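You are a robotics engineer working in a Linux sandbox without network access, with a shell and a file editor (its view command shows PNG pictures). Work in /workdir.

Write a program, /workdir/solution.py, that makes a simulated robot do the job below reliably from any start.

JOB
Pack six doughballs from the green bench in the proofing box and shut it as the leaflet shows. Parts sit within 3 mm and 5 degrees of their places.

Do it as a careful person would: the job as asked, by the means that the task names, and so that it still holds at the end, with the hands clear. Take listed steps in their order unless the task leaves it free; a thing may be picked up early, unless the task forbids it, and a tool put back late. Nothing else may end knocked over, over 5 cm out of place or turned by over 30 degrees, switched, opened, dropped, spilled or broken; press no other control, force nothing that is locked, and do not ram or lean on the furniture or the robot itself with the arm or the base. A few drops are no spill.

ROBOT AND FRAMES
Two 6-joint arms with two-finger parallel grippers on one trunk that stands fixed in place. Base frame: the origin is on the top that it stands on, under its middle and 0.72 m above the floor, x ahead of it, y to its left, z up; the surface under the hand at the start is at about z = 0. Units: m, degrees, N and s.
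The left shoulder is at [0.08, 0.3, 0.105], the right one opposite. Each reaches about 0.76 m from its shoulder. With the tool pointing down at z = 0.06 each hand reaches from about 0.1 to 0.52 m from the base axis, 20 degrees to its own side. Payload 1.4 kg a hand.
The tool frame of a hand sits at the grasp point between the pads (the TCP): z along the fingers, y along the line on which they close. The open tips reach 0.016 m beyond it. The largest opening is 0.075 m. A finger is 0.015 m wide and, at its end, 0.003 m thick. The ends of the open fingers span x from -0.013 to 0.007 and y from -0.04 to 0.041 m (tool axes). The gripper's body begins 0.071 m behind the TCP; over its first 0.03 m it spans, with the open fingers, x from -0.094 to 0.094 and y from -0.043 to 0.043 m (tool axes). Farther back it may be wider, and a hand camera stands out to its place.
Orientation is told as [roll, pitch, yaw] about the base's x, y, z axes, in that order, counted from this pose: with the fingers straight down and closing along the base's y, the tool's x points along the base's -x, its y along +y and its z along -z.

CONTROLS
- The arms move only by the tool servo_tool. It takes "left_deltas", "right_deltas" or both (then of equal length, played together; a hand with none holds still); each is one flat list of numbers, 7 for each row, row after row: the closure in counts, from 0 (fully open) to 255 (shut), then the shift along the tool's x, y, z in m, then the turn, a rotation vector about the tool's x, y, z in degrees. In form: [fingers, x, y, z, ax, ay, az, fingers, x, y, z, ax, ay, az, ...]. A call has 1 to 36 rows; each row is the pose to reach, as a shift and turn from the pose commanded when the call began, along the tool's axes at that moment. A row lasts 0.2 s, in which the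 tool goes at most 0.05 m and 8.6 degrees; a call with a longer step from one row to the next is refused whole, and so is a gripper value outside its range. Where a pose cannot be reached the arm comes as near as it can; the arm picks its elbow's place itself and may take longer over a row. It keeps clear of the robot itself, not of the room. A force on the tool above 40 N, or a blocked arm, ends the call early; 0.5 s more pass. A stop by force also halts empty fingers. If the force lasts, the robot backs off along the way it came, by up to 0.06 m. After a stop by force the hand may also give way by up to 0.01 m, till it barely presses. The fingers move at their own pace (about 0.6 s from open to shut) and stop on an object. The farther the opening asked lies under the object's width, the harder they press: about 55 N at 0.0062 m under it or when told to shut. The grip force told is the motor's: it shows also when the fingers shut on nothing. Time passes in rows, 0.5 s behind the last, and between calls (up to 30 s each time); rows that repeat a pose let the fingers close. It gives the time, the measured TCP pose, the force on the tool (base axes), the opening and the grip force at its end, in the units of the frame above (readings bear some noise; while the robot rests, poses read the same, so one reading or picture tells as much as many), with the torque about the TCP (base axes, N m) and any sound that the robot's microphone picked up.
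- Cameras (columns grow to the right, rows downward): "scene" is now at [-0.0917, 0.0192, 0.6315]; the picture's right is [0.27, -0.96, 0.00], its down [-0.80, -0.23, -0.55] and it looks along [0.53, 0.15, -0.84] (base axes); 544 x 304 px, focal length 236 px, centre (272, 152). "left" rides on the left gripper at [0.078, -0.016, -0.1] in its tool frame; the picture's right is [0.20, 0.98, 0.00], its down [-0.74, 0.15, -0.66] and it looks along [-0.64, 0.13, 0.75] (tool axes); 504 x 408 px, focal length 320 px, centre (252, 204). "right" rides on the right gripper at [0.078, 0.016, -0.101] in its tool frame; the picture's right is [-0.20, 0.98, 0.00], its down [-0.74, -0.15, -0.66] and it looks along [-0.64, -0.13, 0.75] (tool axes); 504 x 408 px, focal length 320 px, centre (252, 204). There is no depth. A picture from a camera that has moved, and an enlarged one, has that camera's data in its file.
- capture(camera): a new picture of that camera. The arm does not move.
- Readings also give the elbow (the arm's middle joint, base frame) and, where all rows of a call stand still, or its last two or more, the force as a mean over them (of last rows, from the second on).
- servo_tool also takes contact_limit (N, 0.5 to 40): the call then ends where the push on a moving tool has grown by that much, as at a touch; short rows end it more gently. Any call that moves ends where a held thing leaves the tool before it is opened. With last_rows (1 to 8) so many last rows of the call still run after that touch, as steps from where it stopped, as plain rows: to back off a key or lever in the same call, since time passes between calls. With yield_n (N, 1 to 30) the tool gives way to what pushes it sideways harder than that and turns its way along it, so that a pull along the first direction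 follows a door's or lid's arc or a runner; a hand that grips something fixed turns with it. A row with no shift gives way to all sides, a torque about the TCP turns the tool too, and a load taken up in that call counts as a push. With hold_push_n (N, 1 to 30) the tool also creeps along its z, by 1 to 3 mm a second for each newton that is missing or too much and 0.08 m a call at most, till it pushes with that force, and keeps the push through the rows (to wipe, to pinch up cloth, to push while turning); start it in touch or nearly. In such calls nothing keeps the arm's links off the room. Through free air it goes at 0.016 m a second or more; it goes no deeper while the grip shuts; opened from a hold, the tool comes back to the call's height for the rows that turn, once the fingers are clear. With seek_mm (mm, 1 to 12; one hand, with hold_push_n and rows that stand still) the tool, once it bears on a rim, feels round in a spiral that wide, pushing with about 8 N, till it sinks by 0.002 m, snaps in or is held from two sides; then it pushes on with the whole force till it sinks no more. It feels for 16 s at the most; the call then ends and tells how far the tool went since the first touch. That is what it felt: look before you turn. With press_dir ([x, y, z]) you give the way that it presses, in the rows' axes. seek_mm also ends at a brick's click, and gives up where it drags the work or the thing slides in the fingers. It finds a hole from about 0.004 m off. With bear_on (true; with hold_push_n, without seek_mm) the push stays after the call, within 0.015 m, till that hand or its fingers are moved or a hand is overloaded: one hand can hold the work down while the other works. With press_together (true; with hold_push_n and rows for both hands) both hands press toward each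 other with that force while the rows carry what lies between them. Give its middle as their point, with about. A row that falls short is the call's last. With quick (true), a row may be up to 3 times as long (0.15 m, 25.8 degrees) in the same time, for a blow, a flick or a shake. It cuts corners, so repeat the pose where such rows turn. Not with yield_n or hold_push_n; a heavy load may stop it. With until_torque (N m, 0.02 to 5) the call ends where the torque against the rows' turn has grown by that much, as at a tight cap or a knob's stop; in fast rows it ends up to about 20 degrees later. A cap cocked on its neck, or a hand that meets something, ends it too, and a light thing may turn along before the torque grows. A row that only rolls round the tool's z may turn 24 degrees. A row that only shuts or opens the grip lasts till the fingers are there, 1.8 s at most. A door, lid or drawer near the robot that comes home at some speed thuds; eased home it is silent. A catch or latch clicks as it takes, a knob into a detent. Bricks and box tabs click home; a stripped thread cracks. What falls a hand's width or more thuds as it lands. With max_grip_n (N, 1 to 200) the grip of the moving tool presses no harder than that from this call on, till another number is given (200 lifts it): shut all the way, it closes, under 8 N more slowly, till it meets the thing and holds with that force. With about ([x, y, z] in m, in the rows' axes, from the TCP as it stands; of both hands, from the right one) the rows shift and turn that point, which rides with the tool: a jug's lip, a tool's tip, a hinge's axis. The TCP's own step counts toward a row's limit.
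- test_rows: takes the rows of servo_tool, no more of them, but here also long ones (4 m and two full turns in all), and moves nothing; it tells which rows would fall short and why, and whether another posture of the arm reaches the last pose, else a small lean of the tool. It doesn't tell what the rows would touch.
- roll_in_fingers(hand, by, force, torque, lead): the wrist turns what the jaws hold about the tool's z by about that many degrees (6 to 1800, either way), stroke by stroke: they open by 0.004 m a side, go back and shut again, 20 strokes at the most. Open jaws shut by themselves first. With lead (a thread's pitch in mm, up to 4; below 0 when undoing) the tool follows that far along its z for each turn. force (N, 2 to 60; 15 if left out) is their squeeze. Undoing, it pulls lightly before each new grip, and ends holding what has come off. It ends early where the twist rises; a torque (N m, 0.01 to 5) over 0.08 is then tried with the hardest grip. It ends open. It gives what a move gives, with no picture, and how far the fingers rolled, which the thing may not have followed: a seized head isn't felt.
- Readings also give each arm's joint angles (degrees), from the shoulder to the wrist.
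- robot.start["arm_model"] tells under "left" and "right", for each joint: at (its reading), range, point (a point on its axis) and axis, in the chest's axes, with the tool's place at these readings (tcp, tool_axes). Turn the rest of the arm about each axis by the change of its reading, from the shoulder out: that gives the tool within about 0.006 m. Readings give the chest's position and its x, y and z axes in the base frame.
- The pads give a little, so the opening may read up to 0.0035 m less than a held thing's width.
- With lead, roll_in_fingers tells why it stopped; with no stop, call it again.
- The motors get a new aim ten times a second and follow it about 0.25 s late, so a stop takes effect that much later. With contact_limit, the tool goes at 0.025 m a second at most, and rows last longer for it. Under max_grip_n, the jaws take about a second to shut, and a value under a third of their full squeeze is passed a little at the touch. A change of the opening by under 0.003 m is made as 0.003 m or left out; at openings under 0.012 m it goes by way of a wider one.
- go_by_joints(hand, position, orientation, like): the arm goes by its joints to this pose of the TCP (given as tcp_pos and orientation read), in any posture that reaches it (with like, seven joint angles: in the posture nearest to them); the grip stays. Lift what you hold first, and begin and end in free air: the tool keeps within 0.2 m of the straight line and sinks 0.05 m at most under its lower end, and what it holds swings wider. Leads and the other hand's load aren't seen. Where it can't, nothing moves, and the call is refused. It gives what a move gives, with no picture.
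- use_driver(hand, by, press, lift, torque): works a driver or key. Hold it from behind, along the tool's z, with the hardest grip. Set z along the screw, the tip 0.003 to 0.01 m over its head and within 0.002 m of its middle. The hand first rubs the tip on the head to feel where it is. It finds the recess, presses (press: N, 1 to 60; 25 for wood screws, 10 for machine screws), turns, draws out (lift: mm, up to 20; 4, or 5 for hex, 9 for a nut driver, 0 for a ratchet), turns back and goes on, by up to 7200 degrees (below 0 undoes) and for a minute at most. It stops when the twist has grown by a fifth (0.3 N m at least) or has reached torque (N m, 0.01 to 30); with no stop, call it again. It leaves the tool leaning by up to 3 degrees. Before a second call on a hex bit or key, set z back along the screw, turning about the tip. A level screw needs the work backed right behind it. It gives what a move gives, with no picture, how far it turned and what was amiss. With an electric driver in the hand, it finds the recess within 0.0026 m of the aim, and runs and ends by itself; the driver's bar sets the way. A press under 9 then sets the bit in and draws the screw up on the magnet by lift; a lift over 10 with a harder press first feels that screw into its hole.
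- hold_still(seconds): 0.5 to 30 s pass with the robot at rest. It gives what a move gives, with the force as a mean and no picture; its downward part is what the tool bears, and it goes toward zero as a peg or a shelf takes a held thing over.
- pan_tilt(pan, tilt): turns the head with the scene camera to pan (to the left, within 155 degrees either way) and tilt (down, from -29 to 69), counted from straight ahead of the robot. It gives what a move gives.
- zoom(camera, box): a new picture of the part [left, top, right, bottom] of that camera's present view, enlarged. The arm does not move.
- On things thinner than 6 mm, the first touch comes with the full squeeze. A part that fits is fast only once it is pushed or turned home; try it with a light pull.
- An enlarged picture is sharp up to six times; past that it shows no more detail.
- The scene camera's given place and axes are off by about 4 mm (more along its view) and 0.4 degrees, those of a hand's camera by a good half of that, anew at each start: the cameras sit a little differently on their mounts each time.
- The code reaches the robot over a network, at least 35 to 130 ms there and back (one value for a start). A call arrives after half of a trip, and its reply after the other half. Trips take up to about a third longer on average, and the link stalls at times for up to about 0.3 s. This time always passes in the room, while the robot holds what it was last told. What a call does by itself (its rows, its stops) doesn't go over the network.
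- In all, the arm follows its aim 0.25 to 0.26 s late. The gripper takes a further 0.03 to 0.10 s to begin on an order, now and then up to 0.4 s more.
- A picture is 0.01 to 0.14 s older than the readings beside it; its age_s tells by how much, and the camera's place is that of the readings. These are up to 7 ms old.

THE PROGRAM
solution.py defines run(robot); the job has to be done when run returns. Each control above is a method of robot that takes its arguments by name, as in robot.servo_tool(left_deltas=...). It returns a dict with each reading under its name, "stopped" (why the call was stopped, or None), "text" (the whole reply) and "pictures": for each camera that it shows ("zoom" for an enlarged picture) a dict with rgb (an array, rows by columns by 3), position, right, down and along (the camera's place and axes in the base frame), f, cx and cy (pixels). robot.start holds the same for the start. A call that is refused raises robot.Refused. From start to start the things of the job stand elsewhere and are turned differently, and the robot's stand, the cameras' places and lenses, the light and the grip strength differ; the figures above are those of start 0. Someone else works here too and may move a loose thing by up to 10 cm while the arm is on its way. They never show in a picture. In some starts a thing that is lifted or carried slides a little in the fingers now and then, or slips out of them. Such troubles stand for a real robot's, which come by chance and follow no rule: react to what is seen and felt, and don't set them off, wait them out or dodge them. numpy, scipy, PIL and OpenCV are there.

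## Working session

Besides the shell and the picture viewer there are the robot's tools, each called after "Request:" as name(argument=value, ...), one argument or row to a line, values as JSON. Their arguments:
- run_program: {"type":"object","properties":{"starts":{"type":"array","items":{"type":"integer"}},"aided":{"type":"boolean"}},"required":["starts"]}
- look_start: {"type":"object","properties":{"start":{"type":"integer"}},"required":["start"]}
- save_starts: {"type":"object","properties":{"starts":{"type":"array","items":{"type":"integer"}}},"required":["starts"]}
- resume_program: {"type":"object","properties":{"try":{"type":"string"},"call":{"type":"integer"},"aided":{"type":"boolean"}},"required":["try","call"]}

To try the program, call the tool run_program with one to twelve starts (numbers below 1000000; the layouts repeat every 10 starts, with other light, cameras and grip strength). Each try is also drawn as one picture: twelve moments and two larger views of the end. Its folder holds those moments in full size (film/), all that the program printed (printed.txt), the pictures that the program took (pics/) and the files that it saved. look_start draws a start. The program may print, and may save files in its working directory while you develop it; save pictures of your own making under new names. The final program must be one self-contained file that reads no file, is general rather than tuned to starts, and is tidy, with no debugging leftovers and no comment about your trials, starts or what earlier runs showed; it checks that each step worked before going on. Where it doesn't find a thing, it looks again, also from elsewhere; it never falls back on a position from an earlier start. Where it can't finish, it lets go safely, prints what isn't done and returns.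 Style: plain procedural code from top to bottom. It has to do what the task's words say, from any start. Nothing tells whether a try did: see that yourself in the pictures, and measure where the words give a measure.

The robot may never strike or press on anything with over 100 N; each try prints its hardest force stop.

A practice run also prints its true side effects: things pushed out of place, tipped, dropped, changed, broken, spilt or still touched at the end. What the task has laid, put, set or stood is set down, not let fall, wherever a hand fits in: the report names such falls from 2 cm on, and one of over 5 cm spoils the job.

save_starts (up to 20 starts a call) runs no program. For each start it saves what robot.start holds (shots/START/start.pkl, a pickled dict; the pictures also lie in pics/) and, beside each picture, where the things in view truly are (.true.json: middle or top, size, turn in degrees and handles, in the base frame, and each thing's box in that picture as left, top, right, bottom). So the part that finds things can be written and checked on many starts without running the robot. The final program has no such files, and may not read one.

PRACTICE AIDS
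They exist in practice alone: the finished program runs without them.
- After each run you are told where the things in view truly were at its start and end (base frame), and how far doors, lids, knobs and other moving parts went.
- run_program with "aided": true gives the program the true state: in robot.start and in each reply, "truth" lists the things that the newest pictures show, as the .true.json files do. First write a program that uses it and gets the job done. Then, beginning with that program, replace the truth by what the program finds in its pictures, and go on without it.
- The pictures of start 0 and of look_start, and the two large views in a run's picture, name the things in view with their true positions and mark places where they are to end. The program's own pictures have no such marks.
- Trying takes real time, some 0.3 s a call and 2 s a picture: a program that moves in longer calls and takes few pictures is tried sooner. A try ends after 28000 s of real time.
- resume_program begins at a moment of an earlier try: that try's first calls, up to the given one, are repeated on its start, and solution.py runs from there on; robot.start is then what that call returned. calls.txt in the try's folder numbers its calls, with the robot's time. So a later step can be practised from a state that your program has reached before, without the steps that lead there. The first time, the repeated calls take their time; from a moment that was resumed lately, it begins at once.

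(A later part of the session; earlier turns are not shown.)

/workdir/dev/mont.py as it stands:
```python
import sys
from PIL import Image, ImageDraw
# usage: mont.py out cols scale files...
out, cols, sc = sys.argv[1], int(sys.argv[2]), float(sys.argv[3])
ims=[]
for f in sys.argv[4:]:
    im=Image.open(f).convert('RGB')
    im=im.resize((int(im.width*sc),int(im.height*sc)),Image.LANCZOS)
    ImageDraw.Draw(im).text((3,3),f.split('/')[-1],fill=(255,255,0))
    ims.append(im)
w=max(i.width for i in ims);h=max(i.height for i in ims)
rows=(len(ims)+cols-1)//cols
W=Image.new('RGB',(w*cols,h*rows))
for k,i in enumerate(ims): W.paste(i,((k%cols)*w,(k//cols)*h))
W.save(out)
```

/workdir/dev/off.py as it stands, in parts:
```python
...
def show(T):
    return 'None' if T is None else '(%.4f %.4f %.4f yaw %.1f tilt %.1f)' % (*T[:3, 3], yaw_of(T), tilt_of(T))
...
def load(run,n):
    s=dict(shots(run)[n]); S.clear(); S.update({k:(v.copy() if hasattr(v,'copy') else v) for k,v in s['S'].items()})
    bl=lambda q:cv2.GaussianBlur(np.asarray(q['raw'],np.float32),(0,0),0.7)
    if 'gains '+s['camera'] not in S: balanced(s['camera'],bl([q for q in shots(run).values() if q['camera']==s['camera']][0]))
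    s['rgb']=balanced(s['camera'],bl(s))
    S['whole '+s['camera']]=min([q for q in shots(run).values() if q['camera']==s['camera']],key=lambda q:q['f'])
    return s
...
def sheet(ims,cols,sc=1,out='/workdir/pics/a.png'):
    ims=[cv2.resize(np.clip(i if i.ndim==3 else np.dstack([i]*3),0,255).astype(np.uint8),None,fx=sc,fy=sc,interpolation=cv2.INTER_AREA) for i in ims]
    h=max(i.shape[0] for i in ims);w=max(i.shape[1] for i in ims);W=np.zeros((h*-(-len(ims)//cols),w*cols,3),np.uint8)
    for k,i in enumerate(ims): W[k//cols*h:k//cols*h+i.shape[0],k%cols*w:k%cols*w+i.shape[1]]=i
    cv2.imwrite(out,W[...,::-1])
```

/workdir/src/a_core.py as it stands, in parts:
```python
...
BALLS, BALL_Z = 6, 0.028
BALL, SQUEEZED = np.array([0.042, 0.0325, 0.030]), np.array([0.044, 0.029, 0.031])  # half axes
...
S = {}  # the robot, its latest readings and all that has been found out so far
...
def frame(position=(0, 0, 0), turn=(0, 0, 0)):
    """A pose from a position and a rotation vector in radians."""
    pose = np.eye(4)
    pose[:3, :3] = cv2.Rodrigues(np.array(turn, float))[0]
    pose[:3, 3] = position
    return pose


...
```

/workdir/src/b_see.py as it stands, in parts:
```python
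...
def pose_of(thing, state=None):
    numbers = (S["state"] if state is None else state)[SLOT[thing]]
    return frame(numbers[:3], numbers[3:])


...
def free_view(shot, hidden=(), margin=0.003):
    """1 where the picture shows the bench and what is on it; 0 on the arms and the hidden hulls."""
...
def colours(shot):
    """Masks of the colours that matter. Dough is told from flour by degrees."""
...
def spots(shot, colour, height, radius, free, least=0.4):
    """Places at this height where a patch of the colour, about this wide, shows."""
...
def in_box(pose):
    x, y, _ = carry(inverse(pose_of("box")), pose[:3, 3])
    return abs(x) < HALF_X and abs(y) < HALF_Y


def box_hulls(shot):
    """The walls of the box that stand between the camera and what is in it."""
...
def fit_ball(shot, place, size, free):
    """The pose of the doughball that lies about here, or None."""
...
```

```bash
cd /workdir && cat src/b_zhold.py src/c_dough.py src/z_run.py
```

```text
# ---------------------------------------------------------------- holding and letting go

def outlook(hand, bearing):
    """A pose near the shoulder from which the hand's camera looks over the bench."""
    spot = S[hand]["points"][0] + 0.21 * level((0, 0, 0), bearing)[:3, 0]
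    return hand_pose((*spot[:2], CRUISE), bearing)


def note_held(hand, thing, cruise, direct=False):
    """Note how a thing sits in the hand, and the way to take it back if need be."""
    S["in hand"] = inverse(tool_of(hand)) @ thing
    S["way back"] = tool_of(hand), cruise, direct


def held(hand):
    return tool_of(hand) @ S["in hand"]


def release(hand, rise):
    """Open the fingers a little and lift them clear. The grip's limit stays as it is."""
    S[hand]["opening"] = min(OPEN, S[hand]["width"] + 0.018)
    servo(hand, [np.eye(4)] * 3)
    S.pop("in hand", None)
    go(hand, within_reach(hand, raised(tool_of(hand), rise)), speed=0.1)


def lower_till_touch(hand, depth):
    tool, count = tool_of(hand), int(depth / 0.005) + 1
    servo(hand, [inverse(tool) @ raised(tool, -depth * (i + 1) / count) for i in range(count)],
          contact_limit=10)


def recover(hand, trouble):
    """After a mishap: set down what the hand holds where it was taken, and lift the hand."""
    print("trying again, as", trouble)
    S["doubt"][SLOT[hand + " arm"], SLOT[hand + " arm"]] += 0.05 * ARM_DOUBT
    try:
        if "in hand" in S:
            source, cruise, direct = S["way back"]
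            if distance(tool_of(hand), source) > 0.01:
                travel(hand, raised(source, 0.025), cruise, 0.1, direct)
                lower_till_touch(hand, 0.025)
    except Trouble:
        lower_till_touch(hand, min(0.17, max(0.005, tool_of(hand)[2, 3] - 0.03)))
    try:
        release(hand, max(0.005, min(0.04, CRUISE - tool_of(hand)[2, 3])))
    except Trouble as trouble:
        print("the hand stays where it is, as", trouble)
# ---------------------------------------------------------------- the doughballs

def note_balls(shot):
    """Bring the list of loose doughballs up to date with a picture; gives those that it shows."""
    seen = find_balls(shot)
    S["loose"] = seen + [ball for ball in S["loose"]
                         if all(distance(ball, other) > 0.05 for other in seen)]
    return seen


def forget_ball(ball):
    S["loose"] = [other for other in S["loose"] if distance(other, ball) > 0.05]


def search_balls():
    """Swing the left hand's camera across the bench till a loose doughball shows."""
    for bearing in (75, 20, -15, -50, 110):
        travel("left", outlook("left", bearing))
        note_balls(look("scene"))
        note_balls(look("left"))
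        if S["loose"]:
            break


def count_packed():
    """Look into the box with the head's camera; notes the balls in the box's frame."""
    find("box")
    S["packed"] = [inverse(pose_of("box")) @ ball for ball in find_balls(S["last scene"], True)]
    return len(S["packed"])


def ball_grasp(ball):
    """A grasp across the ball's waist that keeps the hand off all else."""
    others = [other for other in S["loose"] if distance(other, ball) > 0.05]
    solids = box_solids() + robot_solids() + ball_solids(others, BALL)
    points, options = gripper_points("left", OPEN), []
    ahead = (yaw_of(ball) - bearing_of("left", ball) + 90) % 180 - 90 + bearing_of("left", ball)
    for turn in (0, -10, 10, -20, 20, 180, 170, 190):
        for lean in (0, 10, -10, 20, 30, 40):
            pose = hand_pose((*ball[:2, 3], BALL_Z + 0.001), ahead + turn, lean)
            room = clearance(carry(pose, points), solids)
            if room > 0.001:
                options.append((abs(np.sin(np.radians(turn))) * 6 + (turn > 90) + abs(lean) / 15
                                + 300 * max(0, 0.01 - room), pose))
    grasp = best_option(options, lambda pose: solve("left", pose) is not None)
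    if grasp is None:
        forget_ball(ball)
        raise Trouble("a doughball lies where the hand can't take it")
    return grasp


def pick_ball():
    """Take up a loose doughball, with a last look from just above it."""
    ball = min(S["loose"], key=lambda ball: distance(ball, pose_of("box")))
    grasp = ball_grasp(ball)
    for _ in range(4):
        hover, expected = raised(grasp, 0.064), ball
        near = distance(tool_of("left"), hover) < 0.04
        travel("left", hover, hover[2, 3] if near else CRUISE)
        forget_ball(expected)
        ball = min(note_balls(look("left")), key=lambda b: distance(b, expected), default=None)
        if ball is None:
            raise Trouble("a doughball is not where it was")
        grasp = ball_grasp(ball)
        if np.linalg.norm(step_between(hover, raised(grasp, 0.064)) * (1, 1, 1, 0, 0, 0.04)) < 0.016:
            break
    else:
        raise Trouble("a doughball's place stays in doubt")
    forget_ball(ball)
    settle("left", raised(grasp, 0.05), 0.0015)
    settle("left", grasp, 0.002)
    grip("left", DOUGH_OPENING, DOUGH_FORCE)
    servo("left", [np.eye(4)] * 6)
    note_held("left", level((*ball[:2, 3], BALL_Z), yaw_of(ball)), CRUISE)


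def see_ball_in_hand(shot):
    """Tells whether the left hand still holds its doughball, and notes how it sits."""
    patch = project(shot, carry(held("left"), 0.4 * ball_points()))
    if sample(np.float32(colours(shot)["dough"]), patch[None]).mean() < 0.35:
        return False
    result = fit(shot, ball_shape(SQUEEZED), held("left"), spread([0.006, 0.004, 0.01], 12),
                 free_view(shot), 0.015, 4)
    if result["share"] > 0.6:
        S["in hand"] = inverse(tool_of("left")) @ result["pose"]
    return result["share"] > 0.6 or S["reply"]["left_gripper_force"] > 0.6


def ball_place():
    """A free place on the box's floor, as the pose of the hand that holds the ball there."""
    box = pose_of("box")
    solids = box_solids() + ball_solids([box @ ball for ball in S["packed"]], SQUEEZED)
    points = np.vstack([gripper_points("left", DOUGH_OPENING + 0.017),
                        carry(S["in hand"], ball_points())])
    places = [(x, y) for x in (0.048, -0.052) for y in (-0.08, 0, 0.08)]
    for least in (0.003, -0.004):
        for x, y in places:
            options = []
            for dx, dy in np.mgrid[-3:4, -3:4].reshape(2, -1).T * 0.007:
                middle = carry(box, (x + dx, y + dy, FLOOR + BALL_Z + 0.005))
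                for lean in (0, 10, 20) if clearance(middle[None], solids) > 0.022 else ():
                    pose = hand_pose(middle, yaw_of(box), lean)
                    pose = shifted(pose, middle - carry(pose, S["in hand"][:3, 3]))
                    room = clearance(carry(pose, points), solids)
                    if room > least:
                        options.append((40 * np.hypot(dx, dy) + lean / 100
                                        + 400 * max(0, 0.007 - room), pose))
            place = best_option(options, lambda pose: solve("left", pose) is not None)
            if place is not None:
                return place
    raise Trouble("the hand finds no room in the box")


def place_ball():
    """Set the doughball down in the box, with a last look from just above it."""
    place = ball_place()
    for _ in range(4):
        hover = raised(place, CRUISE - place[2, 3])
        travel("left", hover)
        shot = look("left")
        if not see_ball_in_hand(shot):
            del S["in hand"]
            raise Trouble("a doughball slipped from the fingers")
        hidden = [carry(held("left"), 1.1 * ball_points())]
        find("box", hidden)
        measure_thing(shot, "box", hidden, count=40)
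        place = ball_place()
        if np.linalg.norm(place[:2, 3] - hover[:2, 3]) < 0.02:
            break
    go("left", within_reach("left", raised(place, 0.085)), raised(place, 0.008), speed=0.12)
    settle("left", place, 0.002, 0.04)
    release("left", CRUISE - place[2, 3])


def pack_dough():
    placed = 0
    for _ in range(BALLS + 8):
        try:
            S["left"]["opening"] = OPEN
            travel("left", outlook("left", 45))
            packed = count_packed()
            note_balls(look("left"))
            if packed >= BALLS and (placed >= BALLS or not S["loose"]):
                return
            if not S["loose"]:
                search_balls()
            if not S["loose"]:
                break
            pick_ball()
            place_ball()
            placed += 1
        except Trouble as trouble:
            recover("left", trouble)
    if placed < BALLS or S["loose"]:
        raise Trouble("not all six doughballs are in the box")
# ---------------------------------------------------------------- the job

def set_up(robot):
    """Learn how the hand cameras sit, find the box and tie the left arm's readings to it."""
    S.clear()
    S.update(robot=robot, loose=[], packed=[], fitted=[])
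    for hand in HANDS:
        load_arm(robot.start, hand)
    start_filter()
    take_readings(robot.pan_tilt(pan=12, tilt=55))
    for hand in HANDS:
        measure_fingers(look(hand))


def survey_box():
    find("box")
    measure_thing(S["last left"], "box", search=0.02)
    travel("left", hand_pose(carry(pose_of("box"), (-0.08, 0, CRUISE + 0.005)), 0, 10))
    find("box")
    measure_thing(look("left"), "box", search=0.015)


def run(robot):
    set_up(robot)
    survey_box()
    pack_dough()
    fit_lid()
    fit_pegs()
    fit_bung()
    print("done")
```

```bash
cd /workdir && cat src/d_lid.py src/e_plugs.py; cat dev/build.sh; cat dev/dbg.py; cat dev/off.py; cat dev/lg.sh
```

```text
# ---------------------------------------------------------------- the lid

SEAT = frame((0, 0, RIM + LID_THICK + 0.0007))  # the shut lid, in the frame of the box
LID_CRUISE = 0.135


def lid_goal(hand, hold):
    """Where in the box's frame this hand is to put the lid, holding it like this, or None.

    Only the left hand can set it square. The right one lays it askew on the rim for the left,
    as near the middle as it can reach.
    """
    askew = [level((-0.55 * shift, -0.85 * shift, SEAT[2, 3] + LIP), 35)
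             for shift in np.arange(0.02, 0.115, 0.01)]
    for goal in [SEAT] if hand == "left" else askew:
        if solve(hand, shifted(pose_of("box") @ goal @ hold, (0.005, 0.005, 0.032))) is not None:
            return goal
    return None


def lid_plan():
    """The hand that is to take the lid next, and its hold on the handle in the lid's frame."""
    for hand, along, leans in (("left", 0, (10, 20, 30)), ("right", -0.018, (38, 30, 20))):
        for lean in leans:
            hold = hand_pose((along, 0, 0.0205), 0, lean)
            grasp = pose_of("lid") @ hold
            if all(solve(hand, raised(grasp, rise)) is not None for rise in (0, 0.045)) and \
                    lid_goal(hand, hold) is not None:
                return hand, hold
    raise Trouble("neither hand can bring the lid to the box")


def take_lid(hand, hold):
    """Grip the handle, with a last look from just above it."""
    S[hand]["opening"] = 0.055
    for attempt in range(5):
        hover = within_reach(hand, raised(pose_of("lid") @ hold, 0.045 if attempt else 0.07))
        travel(hand, hover, hover[2, 3] if attempt else max(CRUISE, hover[2, 3]))
        find("lid")
        seen = measure_thing(look(hand), "lid", search=0.008 if attempt else 0.02)
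        if attempt and seen and distance(hover, raised(pose_of("lid") @ hold, 0.045)) < 0.012:
            break
    else:
        raise Trouble("the lid's place stays in doubt")
    settle(hand, raised(pose_of("lid") @ hold, 0.025), 0.0015)
    settle(hand, pose_of("lid") @ hold, 0.0012)
    if not 0.013 < grip(hand, 0) < 0.023:
        raise Trouble("the fingers missed the lid's handle")
    note_held(hand, pose_of("lid"), LID_CRUISE + 0.02, direct=True)


def see_held_lid(hand):
    """Measure how the lid hangs in the hand."""
    suppose("lid", held(hand), spread(0.005, 3))
    if S[hand]["width"] < 0.013:
        del S["in hand"]
        raise Trouble("the lid slipped from the fingers")
    if not measure_thing(look("scene", outline_of("lid")), "lid", search=0.012):
        suppose("lid", held(hand), spread(0.012, 10))
        if not measure_thing(S["last scene"], "lid", search=0.03):
            raise Trouble("the lid does not show where the hand holds it")
    S["in hand"] = inverse(tool_of(hand)) @ pose_of("lid")


def steer_lid(hand, goal, tolerance):
    """Bring the held lid to this pose in the box's frame, by what the head's camera sees."""
    for _ in range(5):
        settle(hand, pose_of("box") @ goal @ inverse(S["in hand"]), tolerance / 2, 0.1, 1)
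        see_held_lid(hand)
        miss = step_between(pose_of("lid"), pose_of("box") @ goal) * (1, 1, 0.3, 0.05, 0.05, 0.15)
        if np.linalg.norm(miss) < tolerance:
            break


def move_lid(hand, hold):
    take_lid(hand, hold)
    height = LID_CRUISE - 0.01 * (hand == "left")
    go(hand, raised(tool_of(hand), max(0.015, height - pose_of("lid")[2, 3])), speed=0.1)
    see_held_lid(hand)
    find("box", lid_hulls())
    goal = lid_goal(hand, inverse(S["in hand"]))
    if goal is None:
        raise Trouble("the box is out of the %s hand's reach" % hand)
    go(hand, pose_of("box") @ raised(goal, height - goal[2, 3]) @ inverse(S["in hand"]), speed=0.1)
    see_held_lid(hand)
    find("box", lid_hulls())
    if hand == "left":
        steer_lid(hand, raised(goal, LIP + 0.005), 0.002)
    else:
        steer_lid(hand, raised(goal, 0.012), 0.008)
    settle(hand, pose_of("box") @ raised(goal, -0.001) @ inverse(S["in hand"]), 0.0015, 0.03, 2)
    see_held_lid(hand)
    release(hand, 0.04)


def seat_error():
    return gap_between(pose_of("lid"), pose_of("box") @ SEAT)


def find_lid_and_box():
    """Find both. Where the lid lies on the box, the box is taken to have moved along with it."""
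    before = pose_of("lid")
    if S["doubt"][SLOT["lid"], SLOT["lid"]].any():
        S["doubt"][SLOT["lid"], SLOT["lid"]] += spread(0.003, 1.5)
    find("lid")
    try:
        find("box", lid_hulls())
    except Trouble:
        guess = pose_of("lid") @ inverse(before) @ pose_of("box")
        suppose("box", level((*guess[:2, 3], 0), yaw_of(guess)),
                spread([0.01, 0.01, 0.0002], [0.03, 0.03, 3]))
        if not measure_thing(look("scene", outline_of("box")), "box", lid_hulls(), 0.015):
            raise


def fit_lid():
    hand = "left"
    for _ in range(8):
        try:
            travel(hand, outlook(hand, 45 if hand == "left" else -15), 0.175)
            find_lid_and_box()
            if seat_error() < 0.003:
                return
            hand, hold = lid_plan()
            move_lid(hand, hold)
        except Trouble as trouble:
            recover(hand, trouble)
    raise Trouble("the lid is not shut")
# ---------------------------------------------------------------- the pegs and the bung

PLUG_CRUISE = 0.175
PLUG_ROOM = 0.02  # how much wider than a plug's head the fingers open


def plug_hulls(kind, pose):
    return [carry(pose, body) for body in plug_bodies(kind)]


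def plug_solids(plugs):
    return [block(pose, (-PLUGS[kind][0], -PLUGS[kind][0], 0), (PLUGS[kind][0],) * 2 + PLUGS[kind][1:2])
            for kind, pose in plugs]


def lid_solids():
    lid = pose_of("lid")
    return [block(lid, (-HALF_X, -HALF_Y, -RIM), (HALF_X, HALF_Y, 0)),
            block(lid, (-TAB_X, -TAB_Y, -0.02), (TAB_X, TAB_Y, 0)), block(lid, -HANDLE, HANDLE)]


def fit_plug(shot, kind, guess, doubt, search, hidden=(), with_shank=False):
    """The pose of the peg or bung that is about here, or None."""
    pixel = distance(camera_pose(shot), guess) / shot["f"]
    result = fit(shot, plug_edges(kind, with_shank), guess, doubt, free_view(shot, hidden), search,
                 max(1, 0.0003 / pixel))
    return result["pose"] if result["share"] > 0.55 and result["count"] > 20 else None


def plug_spots(shot, kind):
    """Poses in which pegs or the bung may stand in their block, by colour alone."""
    radius, height = PLUGS[kind][:2]
    places = spots(shot, kind, BLOCK_TOP + 0.6 * height, radius, free_view(shot, lid_hulls()))
    poses = [frame((*place[:2], BLOCK_TOP)) for place in places]
    return [pose for pose in poses if clearance(pose[None, :3, 3], lid_solids()) > 0.01
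            and np.linalg.norm(pose[:2, 3] - S["left"]["points"][0, :2]) < 0.5]


def find_plugs():
    """The pegs and the bung that the head's camera sees standing in their block."""
    whole, plugs = look("scene"), []
    for kind in PLUGS:
        for guess in plug_spots(whole, kind)[:4]:
            shot = look("scene", guess[None, :3, 3], 0.03)
            pose = fit_plug(shot, kind, guess, spread([0.005, 0.005, 0.001], 0.5), 0.006)
            if pose is not None and all(distance(pose, other) > 0.015 for _, other in plugs):
                plugs.append((kind, pose))
    return plugs


def plug_hold(kind, lean):
    """The hand's pose in the frame of a plug that it holds by the head."""
    return hand_pose((0, 0, 0.0115), 0, lean) @ frame((0.002, 0, -0.009))


def best_yaw(place, hold, points, solids, rise, yaws):
    """The cost and yaw of the best way to have the hold at this place, or None."""
    options = []
    for yaw in yaws:
        room = clearance(carry(level(place, yaw) @ hold, points), solids)
        if room > 0.002:
            options.append((abs(yaw - yaws.mean()) / 90 + 200 * max(0, 0.012 - room), yaw))
    for cost, yaw in sorted(options):
        pose = level(place, yaw) @ hold
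        outward = (pose[:3, 3] - S["left"]["points"][0]) * (1, 1, 0)
        outward *= 0.008 / np.linalg.norm(outward)
        if all(solve("left", shifted(pose, shift)) is not None
               for shift in (0 * outward, outward + (0, 0, rise))) and can_come_down("left", pose):
            return cost, yaw
    return None


def plug_plan(kind, seat, plugs):
    """Which plug to take, with what hold, and the hand's yaws at the block and at the seat."""
    points = gripper_points("left", 2 * PLUGS[kind][0] + PLUG_ROOM)
    place, plans = carry(pose_of("lid"), seat), []
    for lean in (15, 20, 10, 25, 30, 0, 35, 40):
        if plans and min(plan[0] for plan in plans) < abs(lean - 15) / 20 + 0.2:
            break
        hold = plug_hold(kind, lean)
        put = best_yaw(place, hold, points, seat_solids(), 0.035,
                       bearing_of("left", frame(place)) + np.arange(-60, 61, 10))
        for plug in plugs if put else ():
            solids = lid_solids() + robot_solids() + plug_solids(p for p in plugs if p is not plug)
            take = plug[0] == kind and best_yaw(
                plug[1][:3, 3], hold, points, solids, 0.045,
                bearing_of("left", plug[1]) + np.arange(-120, 121, 10))
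            if take:
                plans.append((take[0] + put[0] + abs(lean - 15) / 20, plug[1], hold, take[1], put[1]))
    if not plans:
        raise Trouble("the left hand can't bring a %s to its hole" % kind)
    return min(plans, key=lambda plan: plan[0])[1:]


def seat_solids():
    """What stands up from the shut lid, and the lid itself a little lower than it is."""
    lid = pose_of("lid")
    return [block(lid, (-TAB_X, -HALF_Y, -RIM), (TAB_X, HALF_Y, -0.01)), block(lid, -HANDLE, HANDLE)] \
        + plug_solids((kind, lid @ frame(seat)) for kind, seat in S["fitted"])


def take_plug(kind, plug, hold, yaw):
    """Grip a standing plug by its head, with a last look from just above it."""
    S["left"]["opening"] = 2 * PLUGS[kind][0] + PLUG_ROOM
    travel("left", raised(level(plug[:3, 3], yaw) @ hold, 0.045), PLUG_CRUISE)
    for rise, doubt in ((0.028, 0.008), (0, 0.002)):
        shot = look("left", raised(plug, 0.009)[None, :3, 3], 0.02 + 2 * doubt)
        plug = fit_plug(shot, kind, plug, spread([doubt, doubt, 0.002], 0.7), 1.5 * doubt)
        if plug is None:
            raise Trouble("a %s is not where it was" % kind)
        plug = level(plug[:3, 3], yaw)
        settle("left", raised(plug @ hold, rise), 0.0012)
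    if abs(grip("left", 0) - 2 * PLUGS[kind][0]) > 0.005:
        raise Trouble("the fingers missed the %s" % kind)
    note_held("left", plug, PLUG_CRUISE)


def see_held_plug(kind, shot):
    """Measure how the plug sits in the hand."""
    if S["left"]["width"] < 0.006:
        del S["in hand"]
        raise Trouble("a %s slipped from the fingers" % kind)
    for shift, turn in ((0.002, 3), (0.005, 15)):
        plug = fit_plug(shot, kind, held("left"), spread(shift, turn), 2 * shift, with_shank=True)
        if plug is not None:
            S["in hand"] = inverse(tool_of("left")) @ plug
            return
    raise Trouble("the %s does not show between the fingers" % kind)


def over_seat(seat, yaw, height):
    """The hand's pose that has the held plug upright at this height over its seat."""
    return level(carry(pose_of("lid"), seat + (0, 0, height)), yaw) @ inverse(S["in hand"])


def off_seat(seat, plug):
    return carry(inverse(pose_of("lid")), plug[:3, 3]) - seat


def aim_plug(kind, seat, yaw):
    """Bring the plug's tip just over its hole, looking at both with the hand's camera."""
    length = PLUGS[kind][3]
    for height in (0.02, 0.008, 0.004, 0.004, 0.004):
        settle("left", over_seat(seat, yaw, length + height), 0.001 + height / 10, 0.1, 2)
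        shot = look("left", [carry(held("left"), (0, 0, 0.018)), carry(pose_of("lid"), seat)], 0.035)
        see_held_plug(kind, shot)
        if not measure_thing(shot, "lid", plug_hulls(kind, held("left")), 0.005, count=25):
            find("lid", plug_hulls(kind, held("left")))
        miss = off_seat(seat, held("left"))
        if miss[2] < length + 0.01 and np.hypot(*miss[:2]) < 0.001 and tilt_of(held("left")) < 2.5:
            break


def push(force, **options):
    """Press the held plug straight down; tells whether it was heard to snap in."""
    reply = servo("left", [np.eye(4)] * 12, hold_push_n=force,
                  press_dir=[float(x) for x in -tool_of("left")[2, :3]], **options)
    return any(sound in str(reply.get("heard")) for sound in ("snap", "click"))


def press_plug(kind, seat, yaw, in_hole):
    """Feel the held plug into its hole and press it home; tells whether it snapped in."""
    for _ in range(3):
        if not in_hole:
            aim_plug(kind, seat, yaw)
            if push(25, seek_mm=4):
                return True
        if off_seat(seat, held("left"))[2] < 0.5 * PLUGS[kind][3]:
            return push(30)
        go("left", raised(tool_of("left"), 0.015), speed=0.05)
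        in_hole = False
    raise Trouble("the %s does not go into its hole" % kind)


def plug_at(kind, seat):
    """The plug that the head's camera sees standing in this seat, or None."""
    guess = pose_of("lid") @ frame(seat)
    shot = look("scene", guess[None, :3, 3], 0.04)
    return fit_plug(shot, kind, guess, spread([0.0005, 0.0005, 0.005], 1), 0.006)


def fit_one_plug(kind, seat):
    """Go on until this seat holds its plug, flush and pressed home."""
    presses, snapped = 0, False
    for _ in range(7):
        try:
            travel("left", outlook("left", 45), PLUG_CRUISE)
            find("lid")
            standing = plug_at(kind, seat)
            if standing is not None and off_seat(seat, standing)[2] < 0.0025 and \
                    (snapped or presses > 1):
                S["fitted"].append((kind, seat))
                return
            plugs = find_plugs() if standing is None else [(kind, standing)]
            plug, hold, take_yaw, put_yaw = plug_plan(kind, seat, plugs)
            take_plug(kind, plug, hold, take_yaw if standing is None else put_yaw)
            if standing is None:
                go("left", raised(tool_of("left"), 0.03), speed=0.05)
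                travel("left", over_seat(seat, put_yaw, PLUGS[kind][3] + 0.035), PLUG_CRUISE)
                find("lid", plug_hulls(kind, held("left")))
            snapped = press_plug(kind, seat, put_yaw, standing is not None)
            presses += 1
            release("left", 0.035)
        except Trouble as trouble:
            recover("left", trouble)
    raise Trouble("a %s is not home" % kind)


def fit_pegs():
    for side in (1, -1):
        fit_one_plug("peg", np.array([side * HOLE_X, 0, 0]))


def fit_bung():
    fit_one_plug("bung", VENT)
#!/bin/bash
# usage: build.sh [dev]
cd /workdir
python3 - "$@" <<'P'
import sys,glob
s='\n\n\n'.join(open(f).read().strip('\n') for f in sorted(glob.glob('src/*.py')))+'\n'
if len(sys.argv)>1:
    for extra in sys.argv[2:]: s+=open(extra).read()
    s+='\nTRACED="find search take_plug push plug_at recover release fit_one_plug lid_plan see_held_lid move_lid seat_error count_packed note_balls pick_ball place_ball ball_grasp ball_place rest let_go search_balls see_ball_in_hand find_lid search_lid lid_grasp lid_rest take_lid set_lid_down lid_error find_plugs pick_plug plug_plan aim_plug press_plug plug_error see_plug_in_hand see_lid_in_hand".split()\n'+open('dev/dbg.py').read()
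open('solution.py','w').write(s)
compile(s,'solution.py','exec')
P


# ======== development aids (not part of the final program)
import os, pickle, traceback, time as _time
_LOG = open('log.txt', 'w'); _SHOTS = []; _N = [0]
np.set_printoptions(precision=4, suppress=True, linewidth=220)
def log(*a):
    print('[%d %.1f]' % (_N[0], S.get('reply', {}).get('clock', 0)), *a, file=_LOG, flush=True)
def show(T):
    return 'None' if T is None else '(%.4f %.4f %.4f yaw %.1f tilt %.1f)' % (*T[:3, 3], yaw_of(T), tilt_of(T))
class _Spy:
    def __init__(s, r): s._r = r; s.start = r.start; s.Refused = r.Refused
    def __getattr__(s, name):
        f = getattr(s._r, name)
        def g(**kw):
            _N[0] += 1
            r = f(**kw)
            for t in r.get('truth') or []:
                if 'centre' in t: S.setdefault('truth', {}).setdefault(t['name'], None)
            if r.get('truth'): S['last truth'] = r['truth']
            if name in ('capture', 'zoom'): return r
            if name == 'test_rows':
                if 'every' not in r['text']: log('  test', r['text'][:200])
                return r
            h = 'right' if 'right_deltas' in kw else 'left'
            extra = {k: v for k, v in r.items() if k not in s.start and 'allow' not in k and k != 'truth'}
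            opts = {k: v for k, v in kw.items() if 'deltas' not in k}
            log(' ', name, h, len(kw.get(h + '_deltas', [])) // 7, opts or '', r.get(h + '_tcp_pos'), r.get(h + '_orientation'), 'F', r.get(h + '_contact_force'), 'w', r.get(h + '_grip_width'), r.get(h + '_gripper_force'), r['stopped'] or '', extra or '')
            return r
        return g
_as_shot, _fit = as_shot, fit
def as_shot(camera, picture):
    shot = _as_shot(camera, picture)
    shot['n'] = _N[0]; shot['draw'] = np.array(picture['rgb']).copy(); shot['raw'] = np.array(picture['rgb'])
    _SHOTS.append(shot)
    shot['S'] = {k: (v.copy() if isinstance(v, (np.ndarray, dict)) else v) for k, v in S.items() if k in ('state', 'doubt', 'left', 'right') or k.startswith('gains')}
    shot['truth'] = S.get('last truth')
    return shot
def fit(shot, shape, guess, doubt, free, search, slack=1.0):
    r = _fit(shot, shape, guess, doubt, free, search, slack)
    name = getattr(shape, '__name__', '?')
    if name != 'ball_edges':
        log('   fit', shot['camera'], 'f%d' % shot['f'], name, show(r['pose']), 'n', r['count'], 'share %.2f' % r['share'], 'step', np.round(r['step'] * np.r_[[1000] * 3, [57.3] * 3], 1), 'sd', np.round(np.sqrt(np.diag(r['doubt'])) * np.r_[[1000] * 3, [57.3] * 3], 1))
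    if 'draw' in shot:
        cam = camera_pose(shot)
        e = shape(carry(inverse(r['pose']), cam[:3, 3])); px = project(shot, carry(r['pose'], e[:, :3]))
        vis = sample(free, px[None])[0] > 0.99
        for p in px[vis]:
            cv2.circle(shot['draw'], tuple(((p - 0.5) * 16).astype(int)), 10, (0, 255, 0) if r['share'] > 0.55 else (255, 0, 0), -1, cv2.LINE_AA, 4)
        if name in ('box_edges', 'lid_edges', 'edges'):
            cs, _ = cv2.findContours((free < 0.5).astype(np.uint8), cv2.RETR_LIST, cv2.CHAIN_APPROX_NONE)
            cv2.drawContours(shot['draw'], cs, -1, (255, 0, 255), 1)
    return r
def _trace(name):
    f = globals()[name]
    def g(*a, **k):
        log('>', name, *[show(x) if isinstance(x, np.ndarray) and x.shape == (4, 4) else x for x in a if isinstance(x, (str, int, float)) or isinstance(x, np.ndarray) and x.size <= 16])
        t = _time.process_time()
        try:
            r = f(*a, **k)
        except Exception as e:
            log('<', name, 'RAISED', repr(e)); raise
        def sh(x):
            if isinstance(x, np.ndarray) and x.shape == (4, 4): return show(x)
            if isinstance(x, (list, tuple)): return '[' + ', '.join(sh(y) for y in x) + ']'
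            if isinstance(x, dict): return '{' + ', '.join('%s: %s' % (k, sh(y)) for k, y in x.items()) + '}'
            return str(x)
        log('<', name, sh(r), '(cpu %.1f)' % (_time.process_time() - t))
        return r
    globals()[name] = g
for _n in TRACED:
    if _n in globals(): _trace(_n)
_run = run
def run(robot):
    try:
        _run(_Spy(robot))
    except Exception:
        log(traceback.format_exc()); print(traceback.format_exc()[-600:])
    finally:
        os.makedirs('ov', exist_ok=True)
        for s in _SHOTS:
            cv2.imwrite('ov/%03d_%s.jpg' % (s['n'], s['camera']), s['draw'][..., ::-1], [cv2.IMWRITE_JPEG_QUALITY, 92])
        pickle.dump([{k: v for k, v in s.items() if k not in ('rgb', 'draw')} for s in _SHOTS], open('shots.pkl', 'wb'))
_aim = aim_plug
def aim_plug(kind, seat, yaw):
    _aim(kind, seat, yaw); log('aimed', off_seat(seat, held('left')) * 1000, 'tilt %.1f' % tilt_of(held('left')), 'in hand', S['in hand'][:3, 3] * 1000)
import sys,time,json,pickle,glob
exec('\n'.join(open(f).read() for f in sorted(glob.glob('/workdir/src/*.py'))))
np.set_printoptions(precision=4,suppress=True,linewidth=220)
def show(T):
    return 'None' if T is None else '(%.4f %.4f %.4f yaw %.1f tilt %.1f)' % (*T[:3, 3], yaw_of(T), tilt_of(T))
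_C={}
def shots(run):
    if run not in _C: _C[run]={s['n']:s for s in pickle.load(open(glob.glob(f'/workdir/runs/{run}*/shots.pkl')[0],'rb'))}
    return _C[run]
def load(run,n):
    s=dict(shots(run)[n]); S.clear(); S.update({k:(v.copy() if hasattr(v,'copy') else v) for k,v in s['S'].items()})
    bl=lambda q:cv2.GaussianBlur(np.asarray(q['raw'],np.float32),(0,0),0.7)
    if 'gains '+s['camera'] not in S: balanced(s['camera'],bl([q for q in shots(run).values() if q['camera']==s['camera']][0]))
    s['rgb']=balanced(s['camera'],bl(s))
    S['whole '+s['camera']]=min([q for q in shots(run).values() if q['camera']==s['camera']],key=lambda q:q['f'])
    return s
def draw(im,shot,shape,pose,col=(0,255,0)):
    cam=camera_pose(shot); e=shape(carry(inverse(pose),cam[:3,3]))
    for p in project(shot,carry(pose,e[:,:3])):
        cv2.circle(im,tuple(np.clip((p-0.5)*16,-1e5,1e5).astype(int)),12,col,-1,cv2.LINE_AA,4)
def sheet(ims,cols,sc=1,out='/workdir/pics/a.png'):
    ims=[cv2.resize(np.clip(i if i.ndim==3 else np.dstack([i]*3),0,255).astype(np.uint8),None,fx=sc,fy=sc,interpolation=cv2.INTER_AREA) for i in ims]
    h=max(i.shape[0] for i in ims);w=max(i.shape[1] for i in ims);W=np.zeros((h*-(-len(ims)//cols),w*cols,3),np.uint8)
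    for k,i in enumerate(ims): W[k//cols*h:k//cols*h+i.shape[0],k%cols*w:k%cols*w+i.shape[1]]=i
    cv2.imwrite(out,W[...,::-1])
#!/bin/bash
# usage: lg.sh run from to  -> compact log
R=$(ls -d /workdir/runs/$1* | head -1)
awk -F'[][ ]' -v a=${2:-0} -v b=${3:-9999} '/^\[/{n=$2} n>=a && n<=b' $R/log.txt | grep -v "^\[[0-9 .]*\] > \|None (cpu" | sed -E "s/servo_tool //; s/, / /g; s/\{'left_mean force.*(, |.)'right_mean force': \[[^]]*\]/{/; s/; the commanded pose is now the measured one//g; s/ sd \[.*//; s/  +/ /g; s/\(cpu.*//; s/_edges//; s/\b0\././g" | cut -c1-${W:-170}
```

View /workdir/start0/pics/000_scene.png

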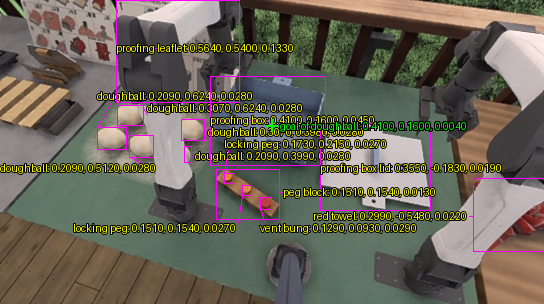

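```bash
cd /workdir && ls runs | tail -20; ls pics | head -40; W=200 dev/lg.sh 016_start14 0 400 | grep -E "count_packed|note_balls|ball_place|RAISED|search_balls" | head -80
```

```text
002_start1
003_start0
004_start0
005_start0
005_start1
005_start7
006_start1
007_start2
008_start0
009_start1
010_start1
011_start1
012_start1
013_start0
014_start0
015_start0
016_start11
016_start12
016_start13
016_start14
a.png
all.png
[10 7.7] < count_packed 0 
[11 7.7] < note_balls [(.3058 .4059 .0300 yaw 78.2 tilt .5) (.2099 .5162 .0317 yaw 84.2 tilt .5) (.3081 .6347 .0294 yaw 60.4 tilt .7) (.2101 .4047 .0294 yaw 82.8 tilt .0) (.3044 .5158 .0324 yaw 75.2 t
[13 10.8] < note_balls [(.2154 .4013 .0312 yaw 97.0 tilt .6) (.3097 .4024 .0278 yaw 86.8 tilt .4) (.3107 .5117 .0302 yaw 88.3 tilt 1.1)] 
[17 18.9] < ball_place (.4420 .0711 .0372 yaw -179.9 tilt 170.0) 
[20 25.2] < ball_place (.4451 .0705 .0370 yaw 180.0 tilt 170.0) 
[26 36.1] < count_packed 1 
[27 36.1] < note_balls [(.2069 .5075 .0310 yaw 85.1 tilt .7) (.3048 .6227 .0299 yaw 62.6 tilt .4) (.3024 .5085 .0298 yaw 69.7 tilt .6) (.2063 .3957 .0291 yaw 82.4 tilt .0)] 
[29 39.4] < note_balls [(.2091 .3973 .0273 yaw 87.9 tilt .3) (.2091 .5041 .0313 yaw 90.4 tilt 1.0)] 
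[33 47.4] < ball_place (.4429 .1498 .0379 yaw 180.0 tilt 170.0) 
[36 53.5] < ball_place (.4439 .1507 .0365 yaw 179.9 tilt 170.0) 
[42 63.9] < count_packed 2 
[43 63.9] < note_balls [(.2072 .5078 .0308 yaw 85.0 tilt .5) (.3061 .6268 .0283 yaw 57.9 tilt .2) (.3028 .5092 .0301 yaw 69.9 tilt .6)] 
[45 66.8] < note_balls [(.3075 .5106 .0274 yaw 88.2 tilt .3) (.2114 .5091 .0326 yaw 101.0 tilt .1) (.3078 .6214 .0311 yaw 87.8 tilt 1.1) (.2097 .6187 .0298 yaw 103.4 tilt .3)] 
[51 77.4] < ball_place (.4437 .2298 .0367 yaw 180.0 tilt 170.0) 
[54 83.6] < ball_place (.4441 .2304 .0359 yaw 180.0 tilt 170.0) 
[60 94.1] < count_packed 3 
[61 94.1] < note_balls [(.2063 .5082 .0305 yaw 85.4 tilt .5) (.3023 .6217 .0316 yaw 68.0 tilt .9)] 
[63 97.5] < note_balls [(.2087 .5109 .0291 yaw 90.5 tilt .6) (.2080 .6190 .0318 yaw 92.7 tilt 1.3)] 
[67 105.6] < ball_place (.3417 .0693 .0377 yaw 180.0 tilt 180.0) 
[70 111.7] < ball_place (.3421 .0704 .0344 yaw -180.0 tilt 180.0) 
[76 122.3] < count_packed 4 
[77 122.3] < note_balls [(.3052 .6232 .0297 yaw 62.8 tilt .4)] 
[79 125.3] < note_balls [(.3074 .6228 .0306 yaw 88.5 tilt .5) (.2083 .6254 .0295 yaw 109.0 tilt .1)] 
[81 127.5] < note_balls [(.3091 .6231 .0304 yaw 93.7 tilt .8) (.2125 .6214 .0344 yaw 106.7 tilt .2)] 
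[86 136.8] < ball_place (.3429 .1498 .0390 yaw 180.0 tilt 180.0) 
[89 143.6] < ball_place (.3442 .1512 .0394 yaw 180.0 tilt 180.0) 
[95 153.5] < count_packed 4 
[96 153.5] < note_balls [] 
[98 157.6] < note_balls [(.2097 .6229 .0296 yaw 96.4 tilt .0)] 
[102 165.3] < ball_place (.4428 .0705 .0375 yaw 180.0 tilt 170.0) 
[105 172.6] < ball_place (.4445 .0696 .0352 yaw 180.0 tilt 170.0) 
[112 184.8] < count_packed 4 
[113 184.8] < note_balls [] 
[115 187.2] < note_balls [(.3265 .4645 .0309 yaw 1.1 tilt .1) (.6001 .7977 .0306 yaw 91.7 tilt .2)] 
[116 187.2] < note_balls [] 
[118 192.3] < note_balls [] 
[118 192.3] < pick_ball RAISED Trouble('a doughball is not where it was')
[122 197.4] < count_packed 3 
[123 197.4] < note_balls [] 
[123 197.4] < ball_grasp RAISED Trouble("a doughball lies where the hand can't take it")
[123 197.4] < pick_ball RAISED Trouble("a doughball lies where the hand can't take it")
[127 201.4] < count_packed 4 
[128 201.4] < note_balls [] 
[130 203.9] < note_balls [(.5504 .5436 .0297 yaw -4.4 tilt .0) (.5912 .5903 .0306 yaw 82.2 tilt .1) (.6307 .7281 .0278 yaw 81.0 tilt .0) (.6287 .5664 .0278 yaw 96.1 tilt .1)] 
[131 203.9] < note_balls [] 
[132 210.4] < pick_ball RAISED Trouble('the left hand was stopped: stopped in row 24 (left hand): the force on the tool passed its limit at 40 N (the readings are from after the stop)')
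[136 215.7] < count_packed 5 
[137 215.7] < note_balls [] 
[139 220.0] < note_balls [] 
[139 220.0] < pick_ball RAISED Trouble('a doughball is not where it was')
[143 225.9] < count_packed 4 
[144 225.9] < note_balls [] 
[144 225.9] < ball_grasp RAISED Trouble("a doughball lies where the hand can't take it")
[144 225.9] < pick_ball RAISED Trouble("a doughball lies where the hand can't take it")
[148 229.9] < count_packed 3 
[149 229.9] < note_balls [] 
[149 229.9] < ball_grasp RAISED Trouble("a doughball lies where the hand can't take it")
[149 229.9] < pick_ball RAISED Trouble("a doughball lies where the hand can't take it")
[153 233.9] < count_packed 4 
[154 233.9] < note_balls [] 
[156 236.5] < note_balls [(.3458 .5405 .0298 yaw 107.6 tilt .5)] 
[157 236.5] < note_balls [] 
[159 240.2] < note_balls [] 
[159 240.2] < pick_ball RAISED Trouble('a doughball is not where it was')
[163 246.2] < count_packed 4 
[164 246.2] < note_balls [] 
[166 248.7] < note_balls [(.3398 .4646 .0314 yaw 53.7 tilt .0) (.3494 .5405 .0310 yaw 139.3 tilt .1)] 
[167 248.7] < note_balls [] 
[169 252.0] < note_balls [] 
[169 252.0] < pick_ball RAISED Trouble('a doughball is not where it was')
```

```bash
cd /workdir && ls runs/016_start14/ov | tr '\n' ' ' | cut -c1-900; cd runs/016_start14/ov; python3 /workdir/dev/mont.py /workdir/pics/a.png 3 1 076_scene.jpg 095_scene.jpg 112_scene.jpg 115_scene.jpg 130_scene.jpg 096_left.jpg
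```

```text
002_left.jpg 003_right.jpg 004_scene.jpg 005_scene.jpg 007_scene.jpg 008_left.jpg 010_scene.jpg 011_left.jpg 013_left.jpg 019_left.jpg 020_scene.jpg 026_scene.jpg 027_left.jpg 029_left.jpg 035_left.jpg 036_scene.jpg 042_scene.jpg 043_left.jpg 045_left.jpg 053_left.jpg 054_scene.jpg 060_scene.jpg 061_left.jpg 063_left.jpg 069_left.jpg 070_scene.jpg 076_scene.jpg 077_left.jpg 079_left.jpg 081_left.jpg 088_left.jpg 089_scene.jpg 095_scene.jpg 096_left.jpg 098_left.jpg 104_left.jpg 105_scene.jpg 112_scene.jpg 113_left.jpg 115_scene.jpg 116_left.jpg 118_left.jpg 122_scene.jpg 123_left.jpg 127_scene.jpg 128_left.jpg 130_scene.jpg 131_left.jpg 136_scene.jpg 137_left.jpg 139_left.jpg 143_scene.jpg 144_left.jpg 148_scene.jpg 149_left.jpg 153_scene.jpg 154_left.jpg 156_scene.jpg 157_left.jpg 159_left.jpg 163_scene.jpg 164_left.jpg 166_scene.jpg 167_left.jpg 169_left.jpg 
```

View /workdir/pics/a.png

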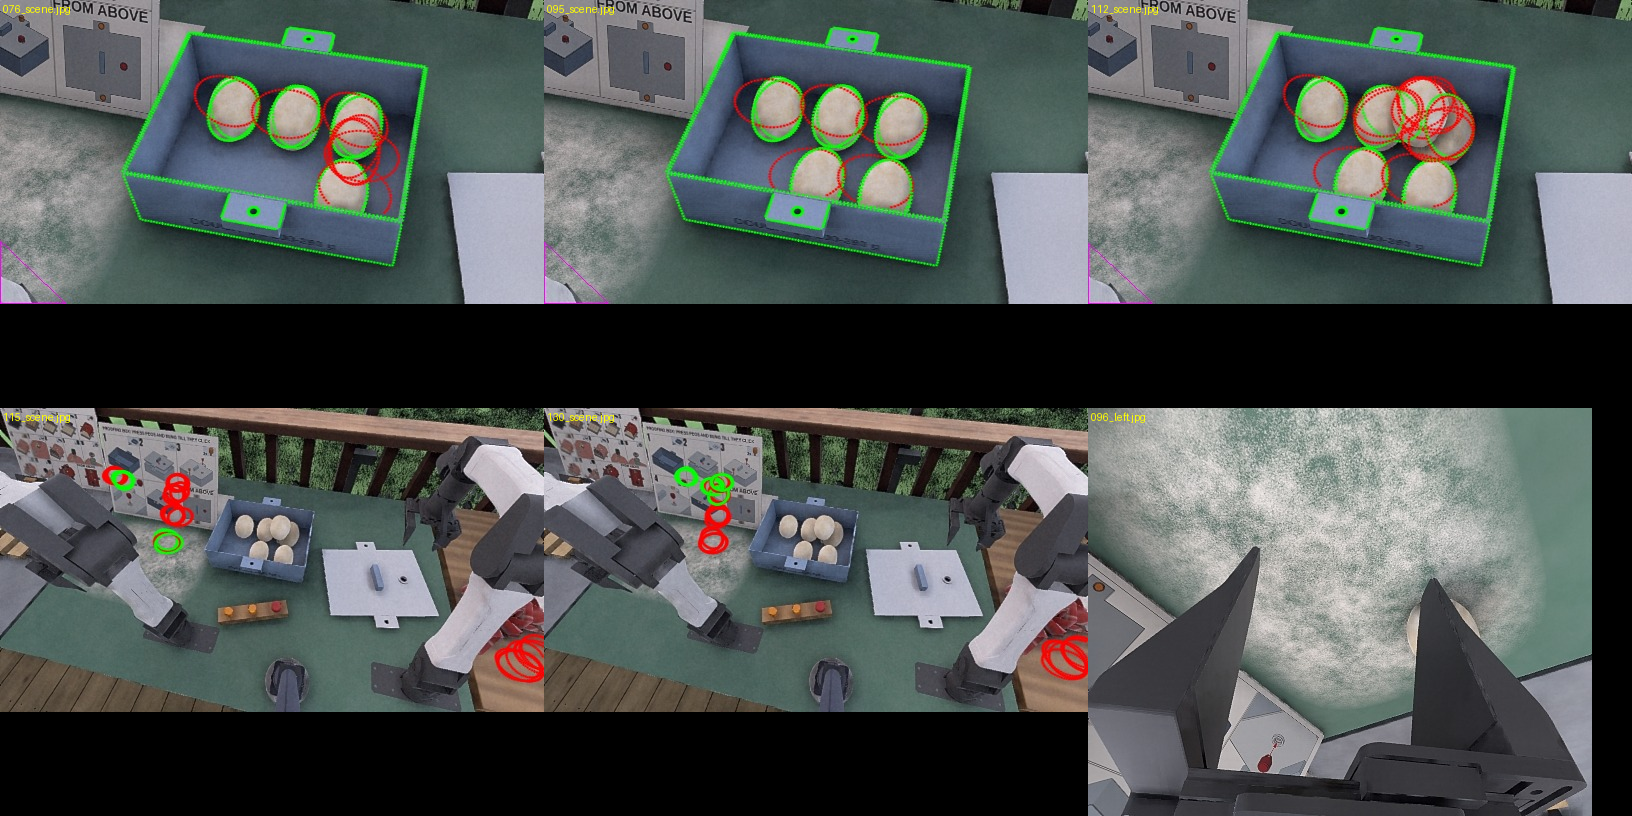

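```bash
cd /workdir && ls runs/*/shots.pkl | tr '\n' ' '; cat > dev/t20.py <<'E'
exec(open('/workdir/dev/off.py').read())
s=load('016_start14',95)
print(show(pose_of('box')))
free=free_view(s,box_hulls(s))
for p in spots(s,'dough',BALL_Z+0.006,0.03,free,0.2):
    b=fit_ball(s,p,SQUEEZED,free)
    print(p,in_box(frame(p)),show(b))
s2=load('016_start14',130)
print(S['gains scene'])
sheet([s['rgb'],colours(s)['dough']*255,s2['rgb'],colours(s2)['dough']*255],2,1.3)
E
python3 dev/t20.py
```

```text
runs/008_start0/shots.pkl runs/009_start1/shots.pkl runs/010_start1/shots.pkl runs/011_start1/shots.pkl runs/012_start1/shots.pkl runs/013_start0/shots.pkl runs/014_start0/shots.pkl runs/015_start0/shots.pkl runs/016_start11/shots.pkl runs/016_start12/shots.pkl runs/016_start13/shots.pkl runs/016_start14/shots.pkl (0.3951 0.1495 -0.0000 yaw -0.0 tilt 0.0)
[0.448 0.234 0.034] True (0.4410 0.2267 0.0347 yaw -5.1 tilt 0.6)
[0.454 0.072 0.034] True None
[0.352 0.156 0.034] True (0.3425 0.1507 0.0347 yaw 1.1 tilt 0.2)
[0.454 0.15  0.034] True (0.4487 0.1477 0.0340 yaw 12.2 tilt 0.2)
[0.358 0.072 0.034] True (0.3426 0.0716 0.0340 yaw -3.3 tilt 0.2)
[0.436 0.48  0.034] False None
[0.562 0.354 0.034] False None
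[0.322 0.444 0.034] False None
[0.9906 1.     0.9385]
```

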